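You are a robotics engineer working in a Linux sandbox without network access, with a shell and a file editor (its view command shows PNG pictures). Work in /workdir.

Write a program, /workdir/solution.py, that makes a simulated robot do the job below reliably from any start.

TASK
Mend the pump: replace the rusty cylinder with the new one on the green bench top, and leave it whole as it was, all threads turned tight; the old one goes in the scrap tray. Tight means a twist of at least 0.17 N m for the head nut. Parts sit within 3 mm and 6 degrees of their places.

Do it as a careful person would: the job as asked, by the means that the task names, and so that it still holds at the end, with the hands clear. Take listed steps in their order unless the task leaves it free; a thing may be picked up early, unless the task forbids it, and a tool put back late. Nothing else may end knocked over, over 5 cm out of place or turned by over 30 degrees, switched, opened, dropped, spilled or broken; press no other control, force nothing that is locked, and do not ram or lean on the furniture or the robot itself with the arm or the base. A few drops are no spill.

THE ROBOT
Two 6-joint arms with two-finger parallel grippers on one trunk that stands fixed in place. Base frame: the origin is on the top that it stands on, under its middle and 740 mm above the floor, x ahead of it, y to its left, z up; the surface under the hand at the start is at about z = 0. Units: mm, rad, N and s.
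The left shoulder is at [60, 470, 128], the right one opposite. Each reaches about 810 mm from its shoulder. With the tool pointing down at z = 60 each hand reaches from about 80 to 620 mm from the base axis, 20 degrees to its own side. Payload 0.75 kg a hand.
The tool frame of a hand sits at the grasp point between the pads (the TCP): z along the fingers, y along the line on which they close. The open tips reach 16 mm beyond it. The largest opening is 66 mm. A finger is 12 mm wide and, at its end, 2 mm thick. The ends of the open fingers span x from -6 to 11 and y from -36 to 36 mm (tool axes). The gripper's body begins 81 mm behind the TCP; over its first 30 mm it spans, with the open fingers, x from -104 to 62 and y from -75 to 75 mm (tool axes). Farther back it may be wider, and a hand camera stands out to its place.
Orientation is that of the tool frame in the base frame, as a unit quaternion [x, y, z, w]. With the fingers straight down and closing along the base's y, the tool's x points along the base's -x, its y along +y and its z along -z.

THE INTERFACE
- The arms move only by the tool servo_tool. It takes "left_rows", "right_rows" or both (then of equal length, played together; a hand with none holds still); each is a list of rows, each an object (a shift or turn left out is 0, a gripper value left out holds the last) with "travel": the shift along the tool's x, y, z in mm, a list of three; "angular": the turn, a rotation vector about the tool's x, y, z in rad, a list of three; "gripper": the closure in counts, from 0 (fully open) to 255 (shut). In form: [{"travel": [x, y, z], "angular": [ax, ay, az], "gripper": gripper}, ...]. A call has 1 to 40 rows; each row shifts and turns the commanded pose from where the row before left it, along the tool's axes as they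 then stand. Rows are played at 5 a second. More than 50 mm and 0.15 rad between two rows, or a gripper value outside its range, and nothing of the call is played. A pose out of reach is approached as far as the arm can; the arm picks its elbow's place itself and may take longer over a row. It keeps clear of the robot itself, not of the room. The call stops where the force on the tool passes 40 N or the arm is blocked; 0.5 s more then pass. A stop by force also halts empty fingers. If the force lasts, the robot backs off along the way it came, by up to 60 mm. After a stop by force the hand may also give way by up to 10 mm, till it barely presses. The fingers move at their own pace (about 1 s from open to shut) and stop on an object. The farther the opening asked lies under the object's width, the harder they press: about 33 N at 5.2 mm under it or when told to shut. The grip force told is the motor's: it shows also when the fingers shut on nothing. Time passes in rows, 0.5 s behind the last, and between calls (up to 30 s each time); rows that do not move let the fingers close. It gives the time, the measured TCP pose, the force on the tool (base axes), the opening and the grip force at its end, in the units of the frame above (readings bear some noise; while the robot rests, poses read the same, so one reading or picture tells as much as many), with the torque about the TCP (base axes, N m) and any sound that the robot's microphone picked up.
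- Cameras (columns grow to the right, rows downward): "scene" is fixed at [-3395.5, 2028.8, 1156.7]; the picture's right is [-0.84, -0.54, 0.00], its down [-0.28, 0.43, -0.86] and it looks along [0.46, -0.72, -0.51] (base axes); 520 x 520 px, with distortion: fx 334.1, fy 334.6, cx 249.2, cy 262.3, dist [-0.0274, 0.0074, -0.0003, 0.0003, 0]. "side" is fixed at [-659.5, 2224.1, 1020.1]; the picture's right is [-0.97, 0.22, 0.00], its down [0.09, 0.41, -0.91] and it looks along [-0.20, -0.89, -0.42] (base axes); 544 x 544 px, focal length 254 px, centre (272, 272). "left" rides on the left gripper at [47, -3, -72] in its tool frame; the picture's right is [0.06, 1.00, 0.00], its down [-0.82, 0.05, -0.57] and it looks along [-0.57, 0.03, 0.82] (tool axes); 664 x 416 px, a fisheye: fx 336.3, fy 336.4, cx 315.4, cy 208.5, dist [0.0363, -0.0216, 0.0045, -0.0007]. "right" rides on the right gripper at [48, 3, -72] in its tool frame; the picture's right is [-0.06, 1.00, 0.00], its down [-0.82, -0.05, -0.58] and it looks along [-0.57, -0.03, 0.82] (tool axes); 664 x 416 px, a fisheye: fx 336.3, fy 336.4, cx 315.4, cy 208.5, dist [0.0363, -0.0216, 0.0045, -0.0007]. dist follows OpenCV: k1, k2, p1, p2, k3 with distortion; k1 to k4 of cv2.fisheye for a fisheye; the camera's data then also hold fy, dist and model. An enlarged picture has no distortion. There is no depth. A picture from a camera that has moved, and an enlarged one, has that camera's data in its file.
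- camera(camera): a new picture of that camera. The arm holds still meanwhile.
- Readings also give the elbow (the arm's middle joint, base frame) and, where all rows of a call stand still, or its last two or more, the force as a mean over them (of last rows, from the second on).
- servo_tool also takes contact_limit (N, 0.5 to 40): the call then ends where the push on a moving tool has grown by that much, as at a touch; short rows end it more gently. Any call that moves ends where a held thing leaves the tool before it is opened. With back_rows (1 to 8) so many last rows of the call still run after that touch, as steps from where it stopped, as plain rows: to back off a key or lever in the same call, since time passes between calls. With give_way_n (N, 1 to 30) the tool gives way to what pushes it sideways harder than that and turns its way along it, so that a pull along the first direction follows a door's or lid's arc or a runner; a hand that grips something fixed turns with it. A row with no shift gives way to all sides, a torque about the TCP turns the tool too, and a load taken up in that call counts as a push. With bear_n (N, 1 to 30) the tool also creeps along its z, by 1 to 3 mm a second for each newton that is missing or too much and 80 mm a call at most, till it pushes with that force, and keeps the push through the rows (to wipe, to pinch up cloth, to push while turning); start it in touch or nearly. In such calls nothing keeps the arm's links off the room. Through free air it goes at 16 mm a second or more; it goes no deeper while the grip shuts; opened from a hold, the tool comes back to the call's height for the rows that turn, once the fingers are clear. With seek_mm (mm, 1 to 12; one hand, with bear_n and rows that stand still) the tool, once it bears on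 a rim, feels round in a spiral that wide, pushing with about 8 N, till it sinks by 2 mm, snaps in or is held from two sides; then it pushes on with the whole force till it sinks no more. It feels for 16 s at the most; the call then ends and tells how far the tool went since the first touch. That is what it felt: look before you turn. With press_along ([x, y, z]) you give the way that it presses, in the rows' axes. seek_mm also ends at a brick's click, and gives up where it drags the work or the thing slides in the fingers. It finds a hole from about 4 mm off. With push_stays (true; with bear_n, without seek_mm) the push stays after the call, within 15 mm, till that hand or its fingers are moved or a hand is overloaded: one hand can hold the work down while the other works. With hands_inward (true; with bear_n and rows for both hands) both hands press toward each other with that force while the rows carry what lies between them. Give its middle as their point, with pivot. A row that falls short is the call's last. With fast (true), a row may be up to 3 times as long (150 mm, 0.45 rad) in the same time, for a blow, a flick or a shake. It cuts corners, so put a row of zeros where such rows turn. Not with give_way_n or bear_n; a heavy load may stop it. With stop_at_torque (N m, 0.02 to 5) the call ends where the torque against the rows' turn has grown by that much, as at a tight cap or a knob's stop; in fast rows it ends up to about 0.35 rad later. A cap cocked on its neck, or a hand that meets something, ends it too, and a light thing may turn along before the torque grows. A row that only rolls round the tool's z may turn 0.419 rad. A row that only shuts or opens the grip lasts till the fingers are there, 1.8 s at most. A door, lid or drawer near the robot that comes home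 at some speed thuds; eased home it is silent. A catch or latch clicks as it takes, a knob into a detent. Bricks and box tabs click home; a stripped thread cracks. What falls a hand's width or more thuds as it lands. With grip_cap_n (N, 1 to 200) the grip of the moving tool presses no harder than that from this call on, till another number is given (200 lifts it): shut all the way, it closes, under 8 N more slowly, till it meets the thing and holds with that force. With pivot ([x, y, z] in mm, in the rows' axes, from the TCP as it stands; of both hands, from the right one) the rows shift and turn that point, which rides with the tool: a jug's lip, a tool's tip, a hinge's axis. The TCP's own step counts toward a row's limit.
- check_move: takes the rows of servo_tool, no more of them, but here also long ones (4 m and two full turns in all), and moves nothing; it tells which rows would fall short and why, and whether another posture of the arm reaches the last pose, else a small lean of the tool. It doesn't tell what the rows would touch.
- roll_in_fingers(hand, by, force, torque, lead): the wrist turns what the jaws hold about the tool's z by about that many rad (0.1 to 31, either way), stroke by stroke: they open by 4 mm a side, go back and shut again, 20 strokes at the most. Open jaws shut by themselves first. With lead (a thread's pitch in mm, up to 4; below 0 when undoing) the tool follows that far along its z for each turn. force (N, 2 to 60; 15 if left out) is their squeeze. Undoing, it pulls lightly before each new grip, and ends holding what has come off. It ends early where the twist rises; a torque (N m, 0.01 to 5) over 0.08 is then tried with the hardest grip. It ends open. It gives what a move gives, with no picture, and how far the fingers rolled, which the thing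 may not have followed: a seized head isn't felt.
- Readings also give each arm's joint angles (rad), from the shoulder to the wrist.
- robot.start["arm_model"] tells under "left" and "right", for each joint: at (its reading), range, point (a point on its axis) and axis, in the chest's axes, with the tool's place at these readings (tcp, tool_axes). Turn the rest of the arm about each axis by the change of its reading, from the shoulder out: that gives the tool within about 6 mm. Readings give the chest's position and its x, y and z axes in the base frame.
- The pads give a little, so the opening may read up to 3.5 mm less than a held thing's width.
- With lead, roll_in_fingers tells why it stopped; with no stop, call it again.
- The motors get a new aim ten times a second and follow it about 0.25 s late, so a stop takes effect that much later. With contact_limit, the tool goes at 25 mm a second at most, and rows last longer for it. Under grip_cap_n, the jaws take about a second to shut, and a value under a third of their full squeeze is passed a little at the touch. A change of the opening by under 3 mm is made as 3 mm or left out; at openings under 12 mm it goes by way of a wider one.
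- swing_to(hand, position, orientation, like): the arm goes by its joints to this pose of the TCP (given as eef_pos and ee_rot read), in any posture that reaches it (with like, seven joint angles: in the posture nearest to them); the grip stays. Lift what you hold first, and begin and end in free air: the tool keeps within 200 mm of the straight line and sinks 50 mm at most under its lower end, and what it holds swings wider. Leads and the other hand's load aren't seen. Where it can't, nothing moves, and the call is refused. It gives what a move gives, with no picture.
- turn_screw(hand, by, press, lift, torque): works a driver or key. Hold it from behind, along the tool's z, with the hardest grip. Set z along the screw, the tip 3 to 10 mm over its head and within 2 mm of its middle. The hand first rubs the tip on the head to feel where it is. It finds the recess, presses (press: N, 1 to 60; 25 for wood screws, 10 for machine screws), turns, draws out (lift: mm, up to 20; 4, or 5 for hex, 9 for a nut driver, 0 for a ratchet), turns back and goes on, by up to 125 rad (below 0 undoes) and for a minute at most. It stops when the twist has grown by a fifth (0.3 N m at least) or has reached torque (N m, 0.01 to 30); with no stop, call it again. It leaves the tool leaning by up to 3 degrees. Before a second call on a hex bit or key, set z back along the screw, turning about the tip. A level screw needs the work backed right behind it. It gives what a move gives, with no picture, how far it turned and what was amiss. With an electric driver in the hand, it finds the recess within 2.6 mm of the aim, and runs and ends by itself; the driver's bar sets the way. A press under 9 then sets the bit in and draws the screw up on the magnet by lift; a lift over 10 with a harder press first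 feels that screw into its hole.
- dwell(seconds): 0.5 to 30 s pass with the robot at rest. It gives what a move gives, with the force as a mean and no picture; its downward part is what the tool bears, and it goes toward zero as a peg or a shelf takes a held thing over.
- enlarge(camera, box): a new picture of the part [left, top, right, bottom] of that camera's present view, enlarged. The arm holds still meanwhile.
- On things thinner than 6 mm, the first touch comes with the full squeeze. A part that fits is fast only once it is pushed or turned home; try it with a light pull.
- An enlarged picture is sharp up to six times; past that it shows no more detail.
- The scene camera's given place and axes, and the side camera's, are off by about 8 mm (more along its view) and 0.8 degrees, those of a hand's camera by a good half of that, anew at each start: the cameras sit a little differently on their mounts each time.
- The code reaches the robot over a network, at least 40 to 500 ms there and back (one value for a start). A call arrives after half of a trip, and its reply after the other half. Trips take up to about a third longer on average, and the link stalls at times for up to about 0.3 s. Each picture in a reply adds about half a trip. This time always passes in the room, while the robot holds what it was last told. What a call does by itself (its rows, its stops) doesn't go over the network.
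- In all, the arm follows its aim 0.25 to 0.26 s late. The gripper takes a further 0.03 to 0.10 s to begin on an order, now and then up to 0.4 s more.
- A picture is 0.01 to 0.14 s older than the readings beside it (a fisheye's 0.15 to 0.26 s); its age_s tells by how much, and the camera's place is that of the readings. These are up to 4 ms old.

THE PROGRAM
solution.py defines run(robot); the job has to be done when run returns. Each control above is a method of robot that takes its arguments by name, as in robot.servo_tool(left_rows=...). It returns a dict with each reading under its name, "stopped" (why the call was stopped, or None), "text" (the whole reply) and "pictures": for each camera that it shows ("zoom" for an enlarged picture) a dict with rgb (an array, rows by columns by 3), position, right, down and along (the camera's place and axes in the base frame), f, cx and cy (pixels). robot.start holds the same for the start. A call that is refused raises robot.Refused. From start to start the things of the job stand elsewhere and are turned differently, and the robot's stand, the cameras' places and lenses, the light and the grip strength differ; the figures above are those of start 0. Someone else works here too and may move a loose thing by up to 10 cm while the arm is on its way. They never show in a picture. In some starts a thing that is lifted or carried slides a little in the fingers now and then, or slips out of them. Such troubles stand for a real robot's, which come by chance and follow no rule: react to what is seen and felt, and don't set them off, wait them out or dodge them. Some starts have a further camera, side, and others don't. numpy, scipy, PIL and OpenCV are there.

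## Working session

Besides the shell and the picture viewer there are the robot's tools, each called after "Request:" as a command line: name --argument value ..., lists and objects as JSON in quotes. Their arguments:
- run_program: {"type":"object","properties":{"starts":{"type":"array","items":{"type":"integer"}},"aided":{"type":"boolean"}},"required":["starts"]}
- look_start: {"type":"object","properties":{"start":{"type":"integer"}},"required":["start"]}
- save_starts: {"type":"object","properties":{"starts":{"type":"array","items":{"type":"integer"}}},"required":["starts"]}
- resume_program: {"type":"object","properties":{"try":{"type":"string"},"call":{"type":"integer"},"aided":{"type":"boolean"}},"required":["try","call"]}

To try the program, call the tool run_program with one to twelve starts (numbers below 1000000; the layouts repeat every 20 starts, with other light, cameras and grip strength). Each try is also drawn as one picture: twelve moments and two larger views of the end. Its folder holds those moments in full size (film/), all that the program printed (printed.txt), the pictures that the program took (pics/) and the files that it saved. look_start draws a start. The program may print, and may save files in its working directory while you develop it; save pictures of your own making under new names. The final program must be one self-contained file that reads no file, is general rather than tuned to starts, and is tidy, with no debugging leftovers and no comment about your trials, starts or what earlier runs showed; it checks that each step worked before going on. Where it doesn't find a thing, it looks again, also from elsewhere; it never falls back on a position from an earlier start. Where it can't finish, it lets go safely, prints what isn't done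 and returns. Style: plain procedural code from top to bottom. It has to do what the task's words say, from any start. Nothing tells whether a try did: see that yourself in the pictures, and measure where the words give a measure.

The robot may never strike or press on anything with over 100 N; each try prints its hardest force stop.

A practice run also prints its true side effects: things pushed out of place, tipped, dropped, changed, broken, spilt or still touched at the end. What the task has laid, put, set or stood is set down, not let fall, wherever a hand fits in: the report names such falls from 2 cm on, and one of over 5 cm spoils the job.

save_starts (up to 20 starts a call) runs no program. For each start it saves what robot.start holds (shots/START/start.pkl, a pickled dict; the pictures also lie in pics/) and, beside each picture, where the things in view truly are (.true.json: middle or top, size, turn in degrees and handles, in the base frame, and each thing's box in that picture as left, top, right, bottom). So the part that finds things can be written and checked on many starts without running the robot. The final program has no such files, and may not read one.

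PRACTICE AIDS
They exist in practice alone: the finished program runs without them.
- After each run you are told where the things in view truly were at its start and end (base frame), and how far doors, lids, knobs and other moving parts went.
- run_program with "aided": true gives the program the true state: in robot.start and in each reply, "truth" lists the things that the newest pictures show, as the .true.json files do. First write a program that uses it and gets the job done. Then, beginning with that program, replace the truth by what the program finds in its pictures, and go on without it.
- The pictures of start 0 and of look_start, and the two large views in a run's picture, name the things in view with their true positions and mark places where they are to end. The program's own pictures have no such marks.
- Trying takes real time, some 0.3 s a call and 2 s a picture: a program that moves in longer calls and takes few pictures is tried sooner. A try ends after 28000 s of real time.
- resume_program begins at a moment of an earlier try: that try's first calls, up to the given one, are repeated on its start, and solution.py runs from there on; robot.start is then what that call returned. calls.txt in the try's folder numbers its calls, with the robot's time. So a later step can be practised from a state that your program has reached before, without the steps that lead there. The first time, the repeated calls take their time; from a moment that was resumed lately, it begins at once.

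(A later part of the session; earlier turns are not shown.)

```bash
cd /workdir; cat src/d_arm.py src/e_look.py
```

```text
# ---------------------------------------------------------------- the arms

JOINTS = [0, 1, 3, 4, 5, 6]
FRICTION = np.array([3, 17, 8, 3, 4.5, 4.5]) * 1e-3
CALIBRATION_DOUBT = np.array([300, 300, 2, 0.003, 0.003, 0.5, 1e-4, 0.04, 0.04, 0.05, 0.05, 0.05, 0.012, 0.012])


def new_arm(robot, name, scene, bench):
    """What is known of an arm: its chain, readings, aim, friction and calibration, and the world that it works in."""
    model, picture = robot.start["arm_model"][name], robot.start["pictures"][name]
    axes = np.array(model["axis"])[JOINTS]
    tool = pose_of(model["tcp"], Rotation.from_matrix(np.transpose(model["tool_axes"])).as_rotvec())
    chest = pose_of(robot.start["chest position"])
    view = Rotation.from_matrix(np.transpose([picture["right"], picture["down"], picture["along"]]))
    hand = pose_of(robot.start[name + "_eef_pos"], Rotation.from_quat(robot.start[name + "_ee_rot"]).as_rotvec())
    arm = {"robot": robot, "name": name, "side": 1 if name == "left" else -1, "tool": chest @ tool,
           "axes": axes / norm(axes, axis=1, keepdims=True), "points": carry(chest, np.array(model["point"])[JOINTS]),
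           "zero": np.array(model["at"])[JOINTS], "range": np.array(model["range"])[JOINTS],
           "mount": inv(hand) @ pose_of(picture["position"], view.as_rotvec()),
           "calibration": np.zeros(len(CALIBRATION_DOUBT)), "sightings": [], "local": None, "load": None,
           "friction": FRICTION.copy(), "aim doubt": np.full(6, 0.004), "stops": 0, "scene": scene, "bench": bench}
    note_readings(arm, robot.start)
    arm["aim"] = arm["joints"]
    return arm


def note_readings(arm, reply):
    name = arm["name"]
    arm["joints"], arm["opening"] = np.array(reply[name + "_joint angles"])[JOINTS], reply[name + "_grip_width"]
    arm["reply"] = reply


def chain(arm, joints):
    """The tool's pose in the base frame, and each joint's axis and a point on it."""
    pose, axes, points = np.eye(4), np.empty((6, 3)), np.empty((6, 3))
    for k, (axis, point, angle) in enumerate(zip(arm["axes"], arm["points"], joints - arm["zero"])):
        axes[k], points[k] = pose[:3, :3] @ axis, carry(pose, point)
        turn = pose_of(turn=axis * angle)
        turn[:3, 3] = point - turn[:3, :3] @ point
        pose = pose @ turn
    return pose @ arm["tool"], axes, points


def jacobian(pose, axes, points):
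    return np.vstack([np.cross(axes, pose[:3, 3] - points).T, axes.T])


def solve_chain(arm, pose, joints):
    for _ in range(40):
        links = chain(arm, joints)
        miss = gap(links[0], pose)
        if norm(miss[:3]) < 0.01 and norm(miss[3:]) < 1e-4:
            return joints
        change = np.linalg.solve(jacobian(*links), miss)
        joints = joints + change / max(1, np.abs(change).max() / 0.3)
    return None


def joint_errors(arm, joints, calibration):
    """By how much the joints truly differ from their readings: an offset each, and sag at shoulder and elbow."""
    points = chain(arm, joints)[2][:, :2]
    levers = np.array([norm(points[4] - points[1]) / 400 - 1, norm(points[4] - points[2]) / 290 - 1])
    return calibration[6:12] + np.r_[0, calibration[12:] * levers, 0, 0, 0]


def true_joints(arm, joints):
    errors = joint_errors(arm, joints, arm["calibration"])
    if arm["local"]:
        seen_at, rest = arm["local"]
        errors = errors + rest * np.exp(-np.sum((joints - seen_at)[:5] ** 2) / 0.4 ** 2)
    return joints + errors


def tool_pose(arm):
    return nudge(arm["calibration"][:6]) @ chain(arm, true_joints(arm, arm["joints"]))[0]


def spare_reach(arm, poses):
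    """How much farther than for these poses of the tool the wrist could get from the shoulder."""
    _, shoulder, elbow, _, wrist, _ = arm["points"]
    wrists = carry(inv(nudge(arm["calibration"][:6])) @ poses @ inv(arm["tool"]), wrist[None])[..., 0, :]
    return norm(elbow - shoulder) + norm(wrist - elbow) - norm(wrists - shoulder, axis=-1)


def joints_for(arm, pose, near):
    """The readings at which the tool truly has this pose, or None if it is out of reach."""
    if spare_reach(arm, pose) < 0:
        return None
    true = solve_chain(arm, inv(nudge(arm["calibration"][:6])) @ pose, true_joints(arm, near))
    if true is None:
        return None
    joints = true = (true + np.pi) % (2 * np.pi) - np.pi
    for _ in range(3):
        joints = joints + true - true_joints(arm, joints)
    low = np.minimum(arm["range"][:, 0] + 0.03, arm["joints"] - 0.002)
    high = np.maximum(arm["range"][:, 1] - 0.03, arm["joints"] + 0.002)
    return joints if ((joints > low) & (joints < high)).all() else None


def calibrate(arm, pose):
    """Take in that the tool has been seen at this pose."""
    arm["sightings"].append((arm["joints"], pose))
    if len(arm["sightings"]) > 24:
        joints = np.array([joints for joints, _ in arm["sightings"]])
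        nearest = (norm(joints[:, None] - joints, axis=2) + np.tri(len(joints)) * 9).min(1)
        del arm["sightings"][nearest.argmin()]
    scale = np.array([1, 1, 1, 300, 300, 300]) / 0.7
    for _ in range(3):
        calibration = arm["calibration"]
        base = nudge(calibration[:6])
        rows, misses = [np.diag(1 / CALIBRATION_DOUBT)], [-calibration / CALIBRATION_DOUBT]
        for joints, seen in arm["sightings"]:
            errors = joint_errors(arm, joints, calibration)
            tool, axes, points = chain(arm, joints + errors)
            tool = base @ tool
            by_joint = jacobian(tool, axes @ base[:3, :3].T, carry(base, points))
            by_turn = jacobian(tool, np.eye(3), base[:3, 3])
            levers = joint_errors(arm, joints, np.r_[np.zeros(12), 1, 1])[1:3]
            miss = gap(tool, seen) * scale
            trust = (1 + (norm(miss) / 4) ** 2) ** -0.5 if len(arm["sightings"]) > 6 else 1
            rows.append(np.c_[np.eye(6, 3), by_turn, by_joint, by_joint[:, 1:3] * levers] * scale[:, None] * trust)
            misses.append(miss * trust)
        arm["calibration"] = calibration + np.linalg.lstsq(np.vstack(rows), np.concatenate(misses))[0]
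    expected = arm["joints"] + joint_errors(arm, arm["joints"], arm["calibration"])
    true = solve_chain(arm, inv(nudge(arm["calibration"][:6])) @ pose, expected)
    arm["local"] = None if true is None else (arm["joints"], true - expected)


def send(arm, rows, **options):
    """Play rows; a stop is a setback, and so is a load that has left the fingers, even if they catch its rider."""
    for first in range(0, len(rows), 40):
        start, before = tool_pose(arm), arm["opening"]
        reply = arm["robot"].servo_tool(**{arm["name"] + "_rows": rows[first:first + 40]}, **options)
        note_readings(arm, reply)
        stop = reply["stopped"] or ("out of reach" in reply["text"] and "a pose is out of reach")
        if stop:
            arm["aim"], arm["aim doubt"] = arm["joints"], 2 * FRICTION
        load, left = arm["load"], "left the tool" in str(stop)
        rider = load and "bare" in load and load["rider"]
        caught = rider and (left or arm["opening"] < before - 1.4) and abs(arm["opening"] - rider["width"]) < 1.1
        if load and (caught or left or arm["opening"] < arm["held at"] / 2):
            arm["load"], load["pose"] = None, tool_pose(arm) @ arm["grip"]
            load["trail"] = np.linspace(load["pose"] if left else start, load["pose"], 12)[:, :3, 3] * (1, 1, 0)
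            lose(load)
            if caught:
                arm["load"], arm["held at"], rider["state"] = rider, arm["opening"], "held"
            raise Setback(f"the {load['kind']} slipped out of the fingers")
        if stop:
            arm["stops"] += 1
            raise Setback(stop) if arm["stops"] < 5 else Trouble(f"the {arm['name']} arm is stopped again and again")


def rows_through(arm, aims, most=(49, 0.148)):
    """Rows that take the arm from its present aim through these joint aims."""
    rows, poses = [], [chain(arm, aim)[0] for aim in [arm["aim"], *aims]]
    for start, end in zip(poses, poses[1:]):
        step = gap(start, end)
        parts = int(max(norm(step[:3]) / most[0], norm(step[3:]) / most[1])) + 1
        for part in range(parts):
            back = stepped(start, step * part / parts)[:3, :3].T
            rows.append({"travel": list(back @ step[:3] / parts), "angular": list(back @ step[3:] / parts)})
    return rows


def joint_path(arm, poses, pace, start=None):
    """Joint readings along straight lines through the poses, or None if a part of them is out of reach."""
    path = [arm["joints"] if start is None else start]
    here = nudge(arm["calibration"][:6]) @ chain(arm, true_joints(arm, path[0]))[0]
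    for pose in poses:
        step = gap(here, pose)
        count = int(max(norm(step[:3]) / pace, norm(step[3:]) / min(0.13, pace / 150))) + 1
        for part in range(1, count + 1):
            path.append(joints_for(arm, stepped(here, step * part / count), path[-1]))
            if path[-1] is None or np.abs(path[-1] - path[-2]).max() > 0.5:
                return None
        here = pose
    return path


def follow(arm, path, free=True, opening=None):
    """Run along a joint path, leading each joint by its friction, and let the joints rest at its end."""
    at, way, aims = path[0], np.zeros(6), []
    for joints in path[1:]:
        moving = np.abs(joints - at) > 0.0006
        way = np.where(moving, np.sign(joints - at), way)
        if not aims:
            aims.append(at + way * arm["friction"])
        at = np.where(moving, joints, at)
        aims.append(at + way * arm["friction"])
    rows = rows_through(arm, [*aims, aims[-1], at])
    if opening is not None:
        rows[0]["gripper"] = counts(opening)
    arm["aim"] = at
    send(arm, rows)
    if free:
        learn_friction(arm, way, arm["joints"] - at, np.abs(at - path[0]))


def learn_friction(arm, way, overshoot, distance):
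    """Share a free move's error between the aim, which is not read back, and the joints' friction."""
    stuck = (np.abs(overshoot + way * distance) < 0.0012) & (distance < 0.004)
    way = way * ~stuck
    doubt = arm["aim doubt"] ** 2 + (0.01 * norm(distance[:3])) ** 2 + 0.0008 ** 2
    gain = np.abs(way) * doubt / (doubt + (0.001 + 0.1 * FRICTION) ** 2)
    arm["aim"] = arm["aim"] + gain * overshoot
    arm["aim doubt"] = np.sqrt(doubt * (1 - gain))
    arm["friction"] = np.clip(arm["friction"] - 0.3 * (1 - gain) * way * overshoot, FRICTION / 3, FRICTION * 2)


def move(arm, *poses, pace=30, free=True, opening=None):
    path = joint_path(arm, poses, pace)
    if path is None:
        raise Setback(f"the {arm['name']} hand cannot reach {poses[-1][:3, 3].round()}")
    follow(arm, path, free, opening)


def settle(arm, pose, within=0.6):
    for _ in range(3):
        miss = gap(tool_pose(arm), pose)
        if norm(miss[:2]) < within and abs(miss[2]) < 1.5 * within and norm(miss[3:]) < 0.008:
            break
        move(arm, pose, pace=5)


def counts(opening):
    return float(np.clip(255 * (1 - opening / 66), 0, 255))


def set_fingers(arm, opening):
    send(arm, [{"gripper": counts(opening)}, {}])


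# ---------------------------------------------------------------- looking

HAND_DOUBT = np.array([1.2, 1.2, 1.2, 0.005, 0.005, 0.005])


def snapshot(arm):
    """A new picture, with the camera's pose as the readings give it and with what the hand holds."""
    picture = arm["robot"].camera(camera=arm["name"])["pictures"][arm["name"]]
    picture["open"] = open_pixels(picture, arm["opening"], arm["mount"])
    DEV["arm"] = arm  # DEV
    place_eye(arm, picture)
    return picture


def place_eye(arm, picture):
    tool = tool_pose(arm)
    picture["eye"] = tool @ arm["mount"]
    picture["hand"] = [finger_shape(arm["opening"], tool)]
    if arm["load"]:
        arm["load"]["pose"] = tool @ arm["grip"]
        picture["hand"].append(arm["load"])


def find_mount(arm, picture):
    """Correct the camera's place on the hand by where it sees the open fingers."""
    picture = {**picture, "eye": arm["mount"], "hand": [], "open": np.ones(picture["rgb"].shape[:2])}
    fingers = finger_shape(arm["opening"], np.eye(4))
    steps = grid(span(10, 1), span(10, 1), span(10, 1), 0, 0, 0)
    found = search([picture], [fingers], [], arm["mount"], [5, 5, 5, 0.008, 0.008, 0.008], steps, blur=2)
    if found["share"] > 0.7:
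        arm["mount"] = inv(found["motion"]) @ arm["mount"]
    return found["share"] > 0.7


def landmarks(scene):
    return [shape for shape in scene.values() if shape["state"] == "fixed"]


def look(arm, wide=False):
    """A new picture; where it shows enough of the pump, that tells the hand's true pose."""
    picture = snapshot(arm)
    marks, screens, eye = landmarks(arm["scene"]), present(arm["scene"]), picture["eye"]
    if wide:
        steps = grid(0, 0, 0, span(0.1, 0.007), span(0.1, 0.007), span(0.075, 0.025))
        eye = inv(search([picture], marks, screens, eye, HAND_DOUBT * 10, steps, 5, 2)["motion"]) @ eye
    found = fit([{**picture, "eye": eye}], marks, screens, eye, HAND_DOUBT * (4 if wide else 1))
    if found["share"] < 0.7 and not wide:
        steps = grid(span(6, 2), span(6, 2), 0, span(0.03, 0.006), span(0.03, 0.006), 0)
        other = search([picture], marks, screens, eye, HAND_DOUBT * 2, steps)
        found = other if other["count"] > 1.15 * found["count"] else found
    before = tool_pose(arm)  # DEV
    if found["share"] > 0.6 and found["count"] > 50:
        calibrate(arm, inv(found["motion"]) @ eye @ inv(arm["mount"]))
        place_eye(arm, picture)
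    trace("locate", arm, picture, f"{found['share']:.2f} {found['count']} {mm(gap(before, tool_pose(arm)))}")  # DEV
    return picture


def find_pump(arm, picture):
    """Search the whole picture for the pump and tie the arm's frame to it."""
    marks, above = landmarks(arm["scene"]), np.array([0, 0, 1e4])
    tops = np.vstack([outline(shape, above) for shape in marks])
    tops = tops[(tops[:, 2] > NUT_Z - 1) & ~hidden(tops[:, :3], above, marks)][::3]
    steps = grid(span(140, 4) + 190, span(200, 4), 0, 0, 0, span(0.18, 0.06))
    tilts = grid(0, 0, span(12, 6), span(0.1, 0.02), span(0.1, 0.02), span(0.03, 0.03))
    head, tries = pose_of((0, arm["side"] * HEAD_Y, NUT_Z)), []
    for step in likely_steps(picture, tops, np.eye(4), steps, 6, 2.5):
        eye = inv(nudge(step)) @ picture["eye"]
        view = {**picture, "eye": eye, "hand": [finger_shape(arm["opening"], eye @ inv(arm["mount"]))]}
        view["eye"] = inv(search([view], marks, marks, head, HAND_DOUBT * 10, tilts, 3, 2.5)["motion"]) @ eye
        found = fit([view], marks, marks, head, HAND_DOUBT * 10)
        tries.append({**found, "eye": inv(found["motion"]) @ view["eye"]})
    best = max(tries, key=lambda found: found["count"])
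    trace("find pump", arm, {**picture, "eye": best["eye"]}, f"{best['share']:.2f} {best['count']}")  # DEV
    if best["share"] < 0.6 or best["count"] < 150:
        return False
    calibrate(arm, best["eye"] @ inv(arm["mount"]))
    return True


def agrees(found):
    return found["share"] > 0.55 and found["count"] >= 20


def spot(pictures, scene, shape):
    """Fit a thing that lies near where it is thought to be, and keep its pose if the pictures bear it out."""
    tilt = 0.004 if tilt_of(shape["pose"]) < 0.03 else 0.04
    found = search(pictures, [shape], present(scene), pose_of(shape["pose"][:3, 3]), [3, 3, 1.5, tilt, tilt, 0.03],
                   grid(span(6, 1), span(6, 1), 0, 0, 0, 0))
    before = shape["pose"]  # DEV
    if agrees(found):
        shape["pose"] = found["motion"] @ shape["pose"]
    trace("spot", DEV["arm"], pictures[-1], f"{found['share']:.2f} {found['count']} {shape['kind']} {mm(gap(before, shape['pose']))} at {shape['pose'][:3, 3].round(1)}")  # DEV
    return agrees(found)


def in_pocket(pictures, scene, valve, plate):
    """Whether pictures show the valve in the plate's pocket."""
    seen = {**valve, "pose": plate["pose"], "tumbled": True}
    return len(pictures) > 0 and spot(pictures, scene, seen) and norm(gap(plate["pose"], seen["pose"])[:3]) < 2.5


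def confirm(arm, shape):
    """Look whether a thing is where it is thought to be, and a plate still has its valve."""
    pictures = [look(arm)]
    there = spot(pictures, arm["scene"], shape)
    if there and shape["kind"] == "plate" and "bare" in shape:
        there = in_pocket(pictures, arm["scene"], shape["rider"], shape)
    if not there:
        lose(shape)
        raise Setback(f"the {shape['kind']} is not where it was")


def check_grip(arm, pictures=None):
    """Fit the held part in pictures of either hand, and note how it lies in the fingers."""
    pictures = pictures or [look(arm)]
    load, tool = arm["load"], tool_pose(arm)
    load["pose"] = tool @ arm["grip"]
    tips = tool @ pose_of((0, 0, TIP))
    doubt = [2, 0.7, 1.5, 0.06 if load["kind"] == "pipe" else 0.01, 0.015 if load["kind"] == "nut" else 0.04, 0.01]
    doubt = np.multiply(doubt, len(pictures))
    screens = [*present(arm["scene"]), finger_shape(arm["opening"], tool)]
    found = fit(pictures, [load], screens, tips, doubt)
    if found["share"] < 0.8:
        steps = grid(span(14, 1), 0, span(15, 1) + 5, 0, span(0.35, 0.05), 0)
        other = search(pictures, [load], screens, tips, doubt, steps, 5)
        found = other if other["count"] > 1.15 * found["count"] else found
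    before = arm["grip"]  # DEV
    if agrees(found):
        load["pose"] = found["motion"] @ load["pose"]
        arm["grip"] = inv(tool) @ load["pose"]
    trace("grip", DEV["arm"], pictures[-1], f"{found['share']:.2f} {found['count']} {load['kind']} {mm(gap(before, arm['grip']))} at {load['pose'][:3, 3].round(1)} {np.degrees(tilt_of(load['pose'])):.1f}", [load])  # DEV
    truth(pictures[-1], load)  # DEV
```

```bash
cd /workdir; ls runs/070_start414/pics | sed -n 80,112p | tr '\n' ' '; cat dev/view.py; grep -n "def seated" -A14 src/*.py; grep -n "def lose" -A14 src/*.py; grep -n "def nut_shape" -A22 src/b_shapes.py; grep -n "^[A-Z_, ]* = " src/b_shapes.py
```

```text
180_left.png 182_left.json 182_left.png 190_left.json 190_left.png 193_left.json 193_left.png 195_left.json 195_left.png 204_left.json 204_left.png 206_left.json 206_left.png 213_left.json 213_left.png 216_left.json 216_left.png 218_left.json 218_left.png 224_left.json 224_left.png 227_left.json 227_left.png 228_left.json 228_left.png 234_left.json 234_left.png 239_right.json 239_right.png 241_right.json 241_right.png 251_right.json 251_right.png """usage: view.py run out cols scale spec...   spec = picid[:x0,y0,x1,y1][:raw]  (pictures shown rotated by 180)"""
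import sys,glob,os,pickle; sys.path.insert(0,'/workdir')
import numpy as np,cv2
from PIL import Image
import solution as S
np.set_printoptions(suppress=True,precision=2,linewidth=200)
def rundir(run):
    return run if os.path.isdir(run) else sorted(glob.glob(f'/workdir/runs/{run}*'))[0]
def getlog(run): return pickle.load(open(rundir(run)+'/log.pkl','rb'))
def picfiles(run):
    fs=sorted(glob.glob(rundir(run)+'/pics/*.png'),key=lambda f:int(os.path.basename(f).split('_')[0]))
    n=[d for d in getlog(run) if d['kind']=='end']
    return fs[-n[0]['pics']:] if n else [f for f in fs if not os.path.basename(f).startswith('000')]
def getpic(run,i,L=None,k=-1):
    L=L or getlog(run);ds=[d for d in L if d.get('pic')==i]
    rgb=np.array(Image.open(picfiles(run)[i-1]).convert('RGB'))
    if not ds: return {'rgb':rgb},None
    d=ds[k];p={**d['cam'],'rgb':rgb,'eye':d['eye'],'hand':d['held'],'id':i}
    if d['cam'].get('model')=='fisheye': p['open']=S.open_pixels(p,d['opening'],d['mount'])
    return p,d
def draw(p,d,scale=2,box=None,raw=False,pts=(),label=''):
    im=p['rgb'];H,W=im.shape[:2];x0,y0,x1,y1=box or (0,0,W,H)
    im=cv2.resize(im[y0:y1,x0:x1],None,fx=scale,fy=scale,interpolation=cv2.INTER_CUBIC)
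    sets=list(pts)
    if d and not raw:
        scr=[*d['scene'].values(),*d['held']]
        for shapes,col in((list(d['scene'].values()),(0,255,0)),(d['held'],(0,200,255)),(d['extra'],(255,0,255))):
            if shapes: sets.append((S.visible_edges(p,shapes,scr if col!=(255,0,255) else scr+d['extra'])[:,:3],col))
        sets.append((S.visible_edges(p,d['held'][:1],[])[:,:3],(0,200,255)))
    for P,col in sets:
        if len(P)==0: continue
        for u,v in S.project(p,S.carry(S.inv(p['eye']),np.atleast_2d(P))):
            if abs(u)<3000 and abs(v)<3000: cv2.circle(im,(int(((u-x0+.5)*scale-.5)*16),int(((v-y0+.5)*scale-.5)*16)),14,col,-1,cv2.LINE_AA,4)
    im=np.ascontiguousarray(im[::-1,::-1])
    cv2.putText(im,label,(4,14),0,.45,(255,255,0))
    return im
def tile(ims,cols,out):
    h=max(i.shape[0] for i in ims);w=max(i.shape[1] for i in ims)
    W=np.zeros((h*((len(ims)+cols-1)//cols),w*cols,3),np.uint8)
    for k,i in enumerate(ims): W[k//cols*h:k//cols*h+i.shape[0],k%cols*w:k%cols*w+i.shape[1]]=i
    Image.fromarray(W).save('/workdir/v/'+out)
if __name__=='__main__':
    run,out,cols,scale=sys.argv[1:5];L=getlog(run);ims=[];box0=None;raw0=False
    for spec in sys.argv[5:]:
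        if spec.startswith('box='): box0=tuple(map(int,spec[4:].split(',')));continue
        if spec=='raw': raw0=True;continue
        a=spec.split(':');box=box0;raw=raw0 or 'raw' in a
        for q in a[1:]:
            if ',' in q: box=tuple(map(int,q.split(',')))
        ids=range(int(a[0].split('-')[0]),int(a[0].split('-')[-1])+1)
        for i in ids:
            p,d=getpic(run,i,L);ims.append(draw(p,d,float(scale),box,raw,label=f"p{i} {d['kind']+' '+d['text'][:12] if d else ''}"))
    tile(ims,int(cols),out)
src/b_shapes.py:245:def seated(shape):
src/b_shapes.py-246-    """Whether a part sits in its place on the pump; a cover that sits low has no gasket under it."""
src/b_shapes.py-247-    miss = shape["pose"][:3, 3] - shape["seat"][:3, 3]
src/b_shapes.py-248-    turned = abs(np.sin(yaw_of(shape["pose"]) - yaw_of(shape["seat"]))) > 0.07 and len(shape["twins"]) < len(ROUND)
src/b_shapes.py-249-    sunk = miss[2] < -1.8 and shape["kind"] in ("gasket", "cover")
src/b_shapes.py-250-    return shape["state"] != "lost" and norm(miss) < 3 and tilt_of(shape["pose"]) < 0.06 and not (turned or sunk)
src/b_shapes.py-251-
src/b_shapes.py-252-
src/b_shapes.py:179:def lose(shape):
src/b_shapes.py-180-    """Note that a thing is no longer where it was thought to be, nor its rider sure to be on it."""
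src/b_shapes.py-181-    shape["state"] = "lost"
src/b_shapes.py-182-    if "bare" in shape:
src/b_shapes.py-183-        shape.update(shape.pop("bare"))
src/b_shapes.py-184-        shape["rider"].update(state="lost", pose=shape["pose"])
src/b_shapes.py-185-
src/b_shapes.py-186-
src/b_shapes.py-187-def come_to_rest(shape, within):
src/b_shapes.py-188-    """Note whether a thing stands upright or has fallen over, and take the plainest of its like poses."""
src/b_shapes.py-189-    pose, down, is_round = shape["pose"], pose_of((0, 0, -shape["middle"])), len(shape["twins"]) == len(ROUND)
src/b_shapes.py-190-    if "reversible" in shape and pose[2, 2] < 0:
src/b_shapes.py-191-        pose = pose @ inv(down) @ pose_of(turn=(np.pi, 0, 0)) @ down
src/b_shapes.py-192-    shape["tumbled"] = tilt_of(pose) > within
src/b_shapes.py-193-    if not shape["tumbled"]:
126:def nut_shape(pose):
127-    edges = [ring(0, 0, NUT_H + 0.2, 11.55, 36), ring(0, 0, NUT_H + 0.2, 3.2, 20)]
128-    sides = [ring(0, 0, 9.8, 11.55, 36), ring(0, 0, 0, 7.5, 24), ring(0, 0, 0, 3.8, 14)]
129-    solids = [post(0, 0, 12.3, (10, NUT_H)), post(0, 0, 7.5, (0, 10))]
130-    return thing("nut", pose, edges, solids, sides=sides, barrels=[barrel(10, NUT_H, 12.2, 5), barrel(0, 10, 7.5, 5)],
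131-                 width=22.6, pinch=5, middle=15, twins=ROUND, rough=0.4)
132-
133-
134-def pipe_shape(pose):
135-    """The origin is in the middle of the bar, which runs along x; the legs point down."""
136-    bend = 15
137-    rods = [((bend - HEAD_Y, 0, 0), (HEAD_Y - bend, 0, 0), 5, 36)]
138-    edges, solids = [], [post(0, 0, 5.1, np.linspace(-88, 88, 9))[:, [2, 0, 1]]]
139-    for side in (-1, 1):
140-        arc = [(side * (HEAD_Y - bend + bend * np.sin(a)), 0, bend * (np.cos(a) - 1)) for a in np.arange(5) * np.pi / 8]
141-        rods += [(start, end, 5, 2) for start, end in zip(arc, arc[1:])]
142-        rods.append((arc[-1], (side * HEAD_Y, 0, -LEG), 5, 12))
143-        edges.append(ring(side * HEAD_Y, 0, -LEG, 5, 12))
144-        solids.append(post(side * HEAD_Y, 0, 5.1, (-LEG - 0.5, -8)))
145-    return thing("pipe", pose, edges, solids, rods, width=7.7, pinch=-10, middle=0, twins=TWOFOLD, warm=True)
146-
147-
148-def tray_shape(pose):
8:HEAD_Y, STUD_X, STUD_TOP, PISTON_TOP = 95, 39, 194, 133
9:CYLINDER_Z, PLATE_Z, GASKET_Z, NUT_Z, PORT_TOP, PIPE_Z = 100, 150, 158, 184, 189, 224
10:NUT_H, THREAD, PITCH, LEG = 20, 6.3, 1.0, 48
11:TIP = 16
12:FORM = ("edges", "rods", "sides", "barrels", "solids", "corners")
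13:ROUND = np.array([upright((0, 0, 0), yaw) for yaw in np.arange(24) * np.pi / 12])
14:TWOFOLD = ROUND[::12]
```

```bash
cd /workdir; python3 dev/view.py 070_start414 x.png 4 1.6 box=170,60,470,330 84 85 88 89 90 93 96 97 98 99 100 101; python3 dev/view.py 070_start414 y.png 4 1.6 raw box=170,60,470,330 84 85 88 89 90 93 96 97 98 99 100 101
```

```text
(no output)
```

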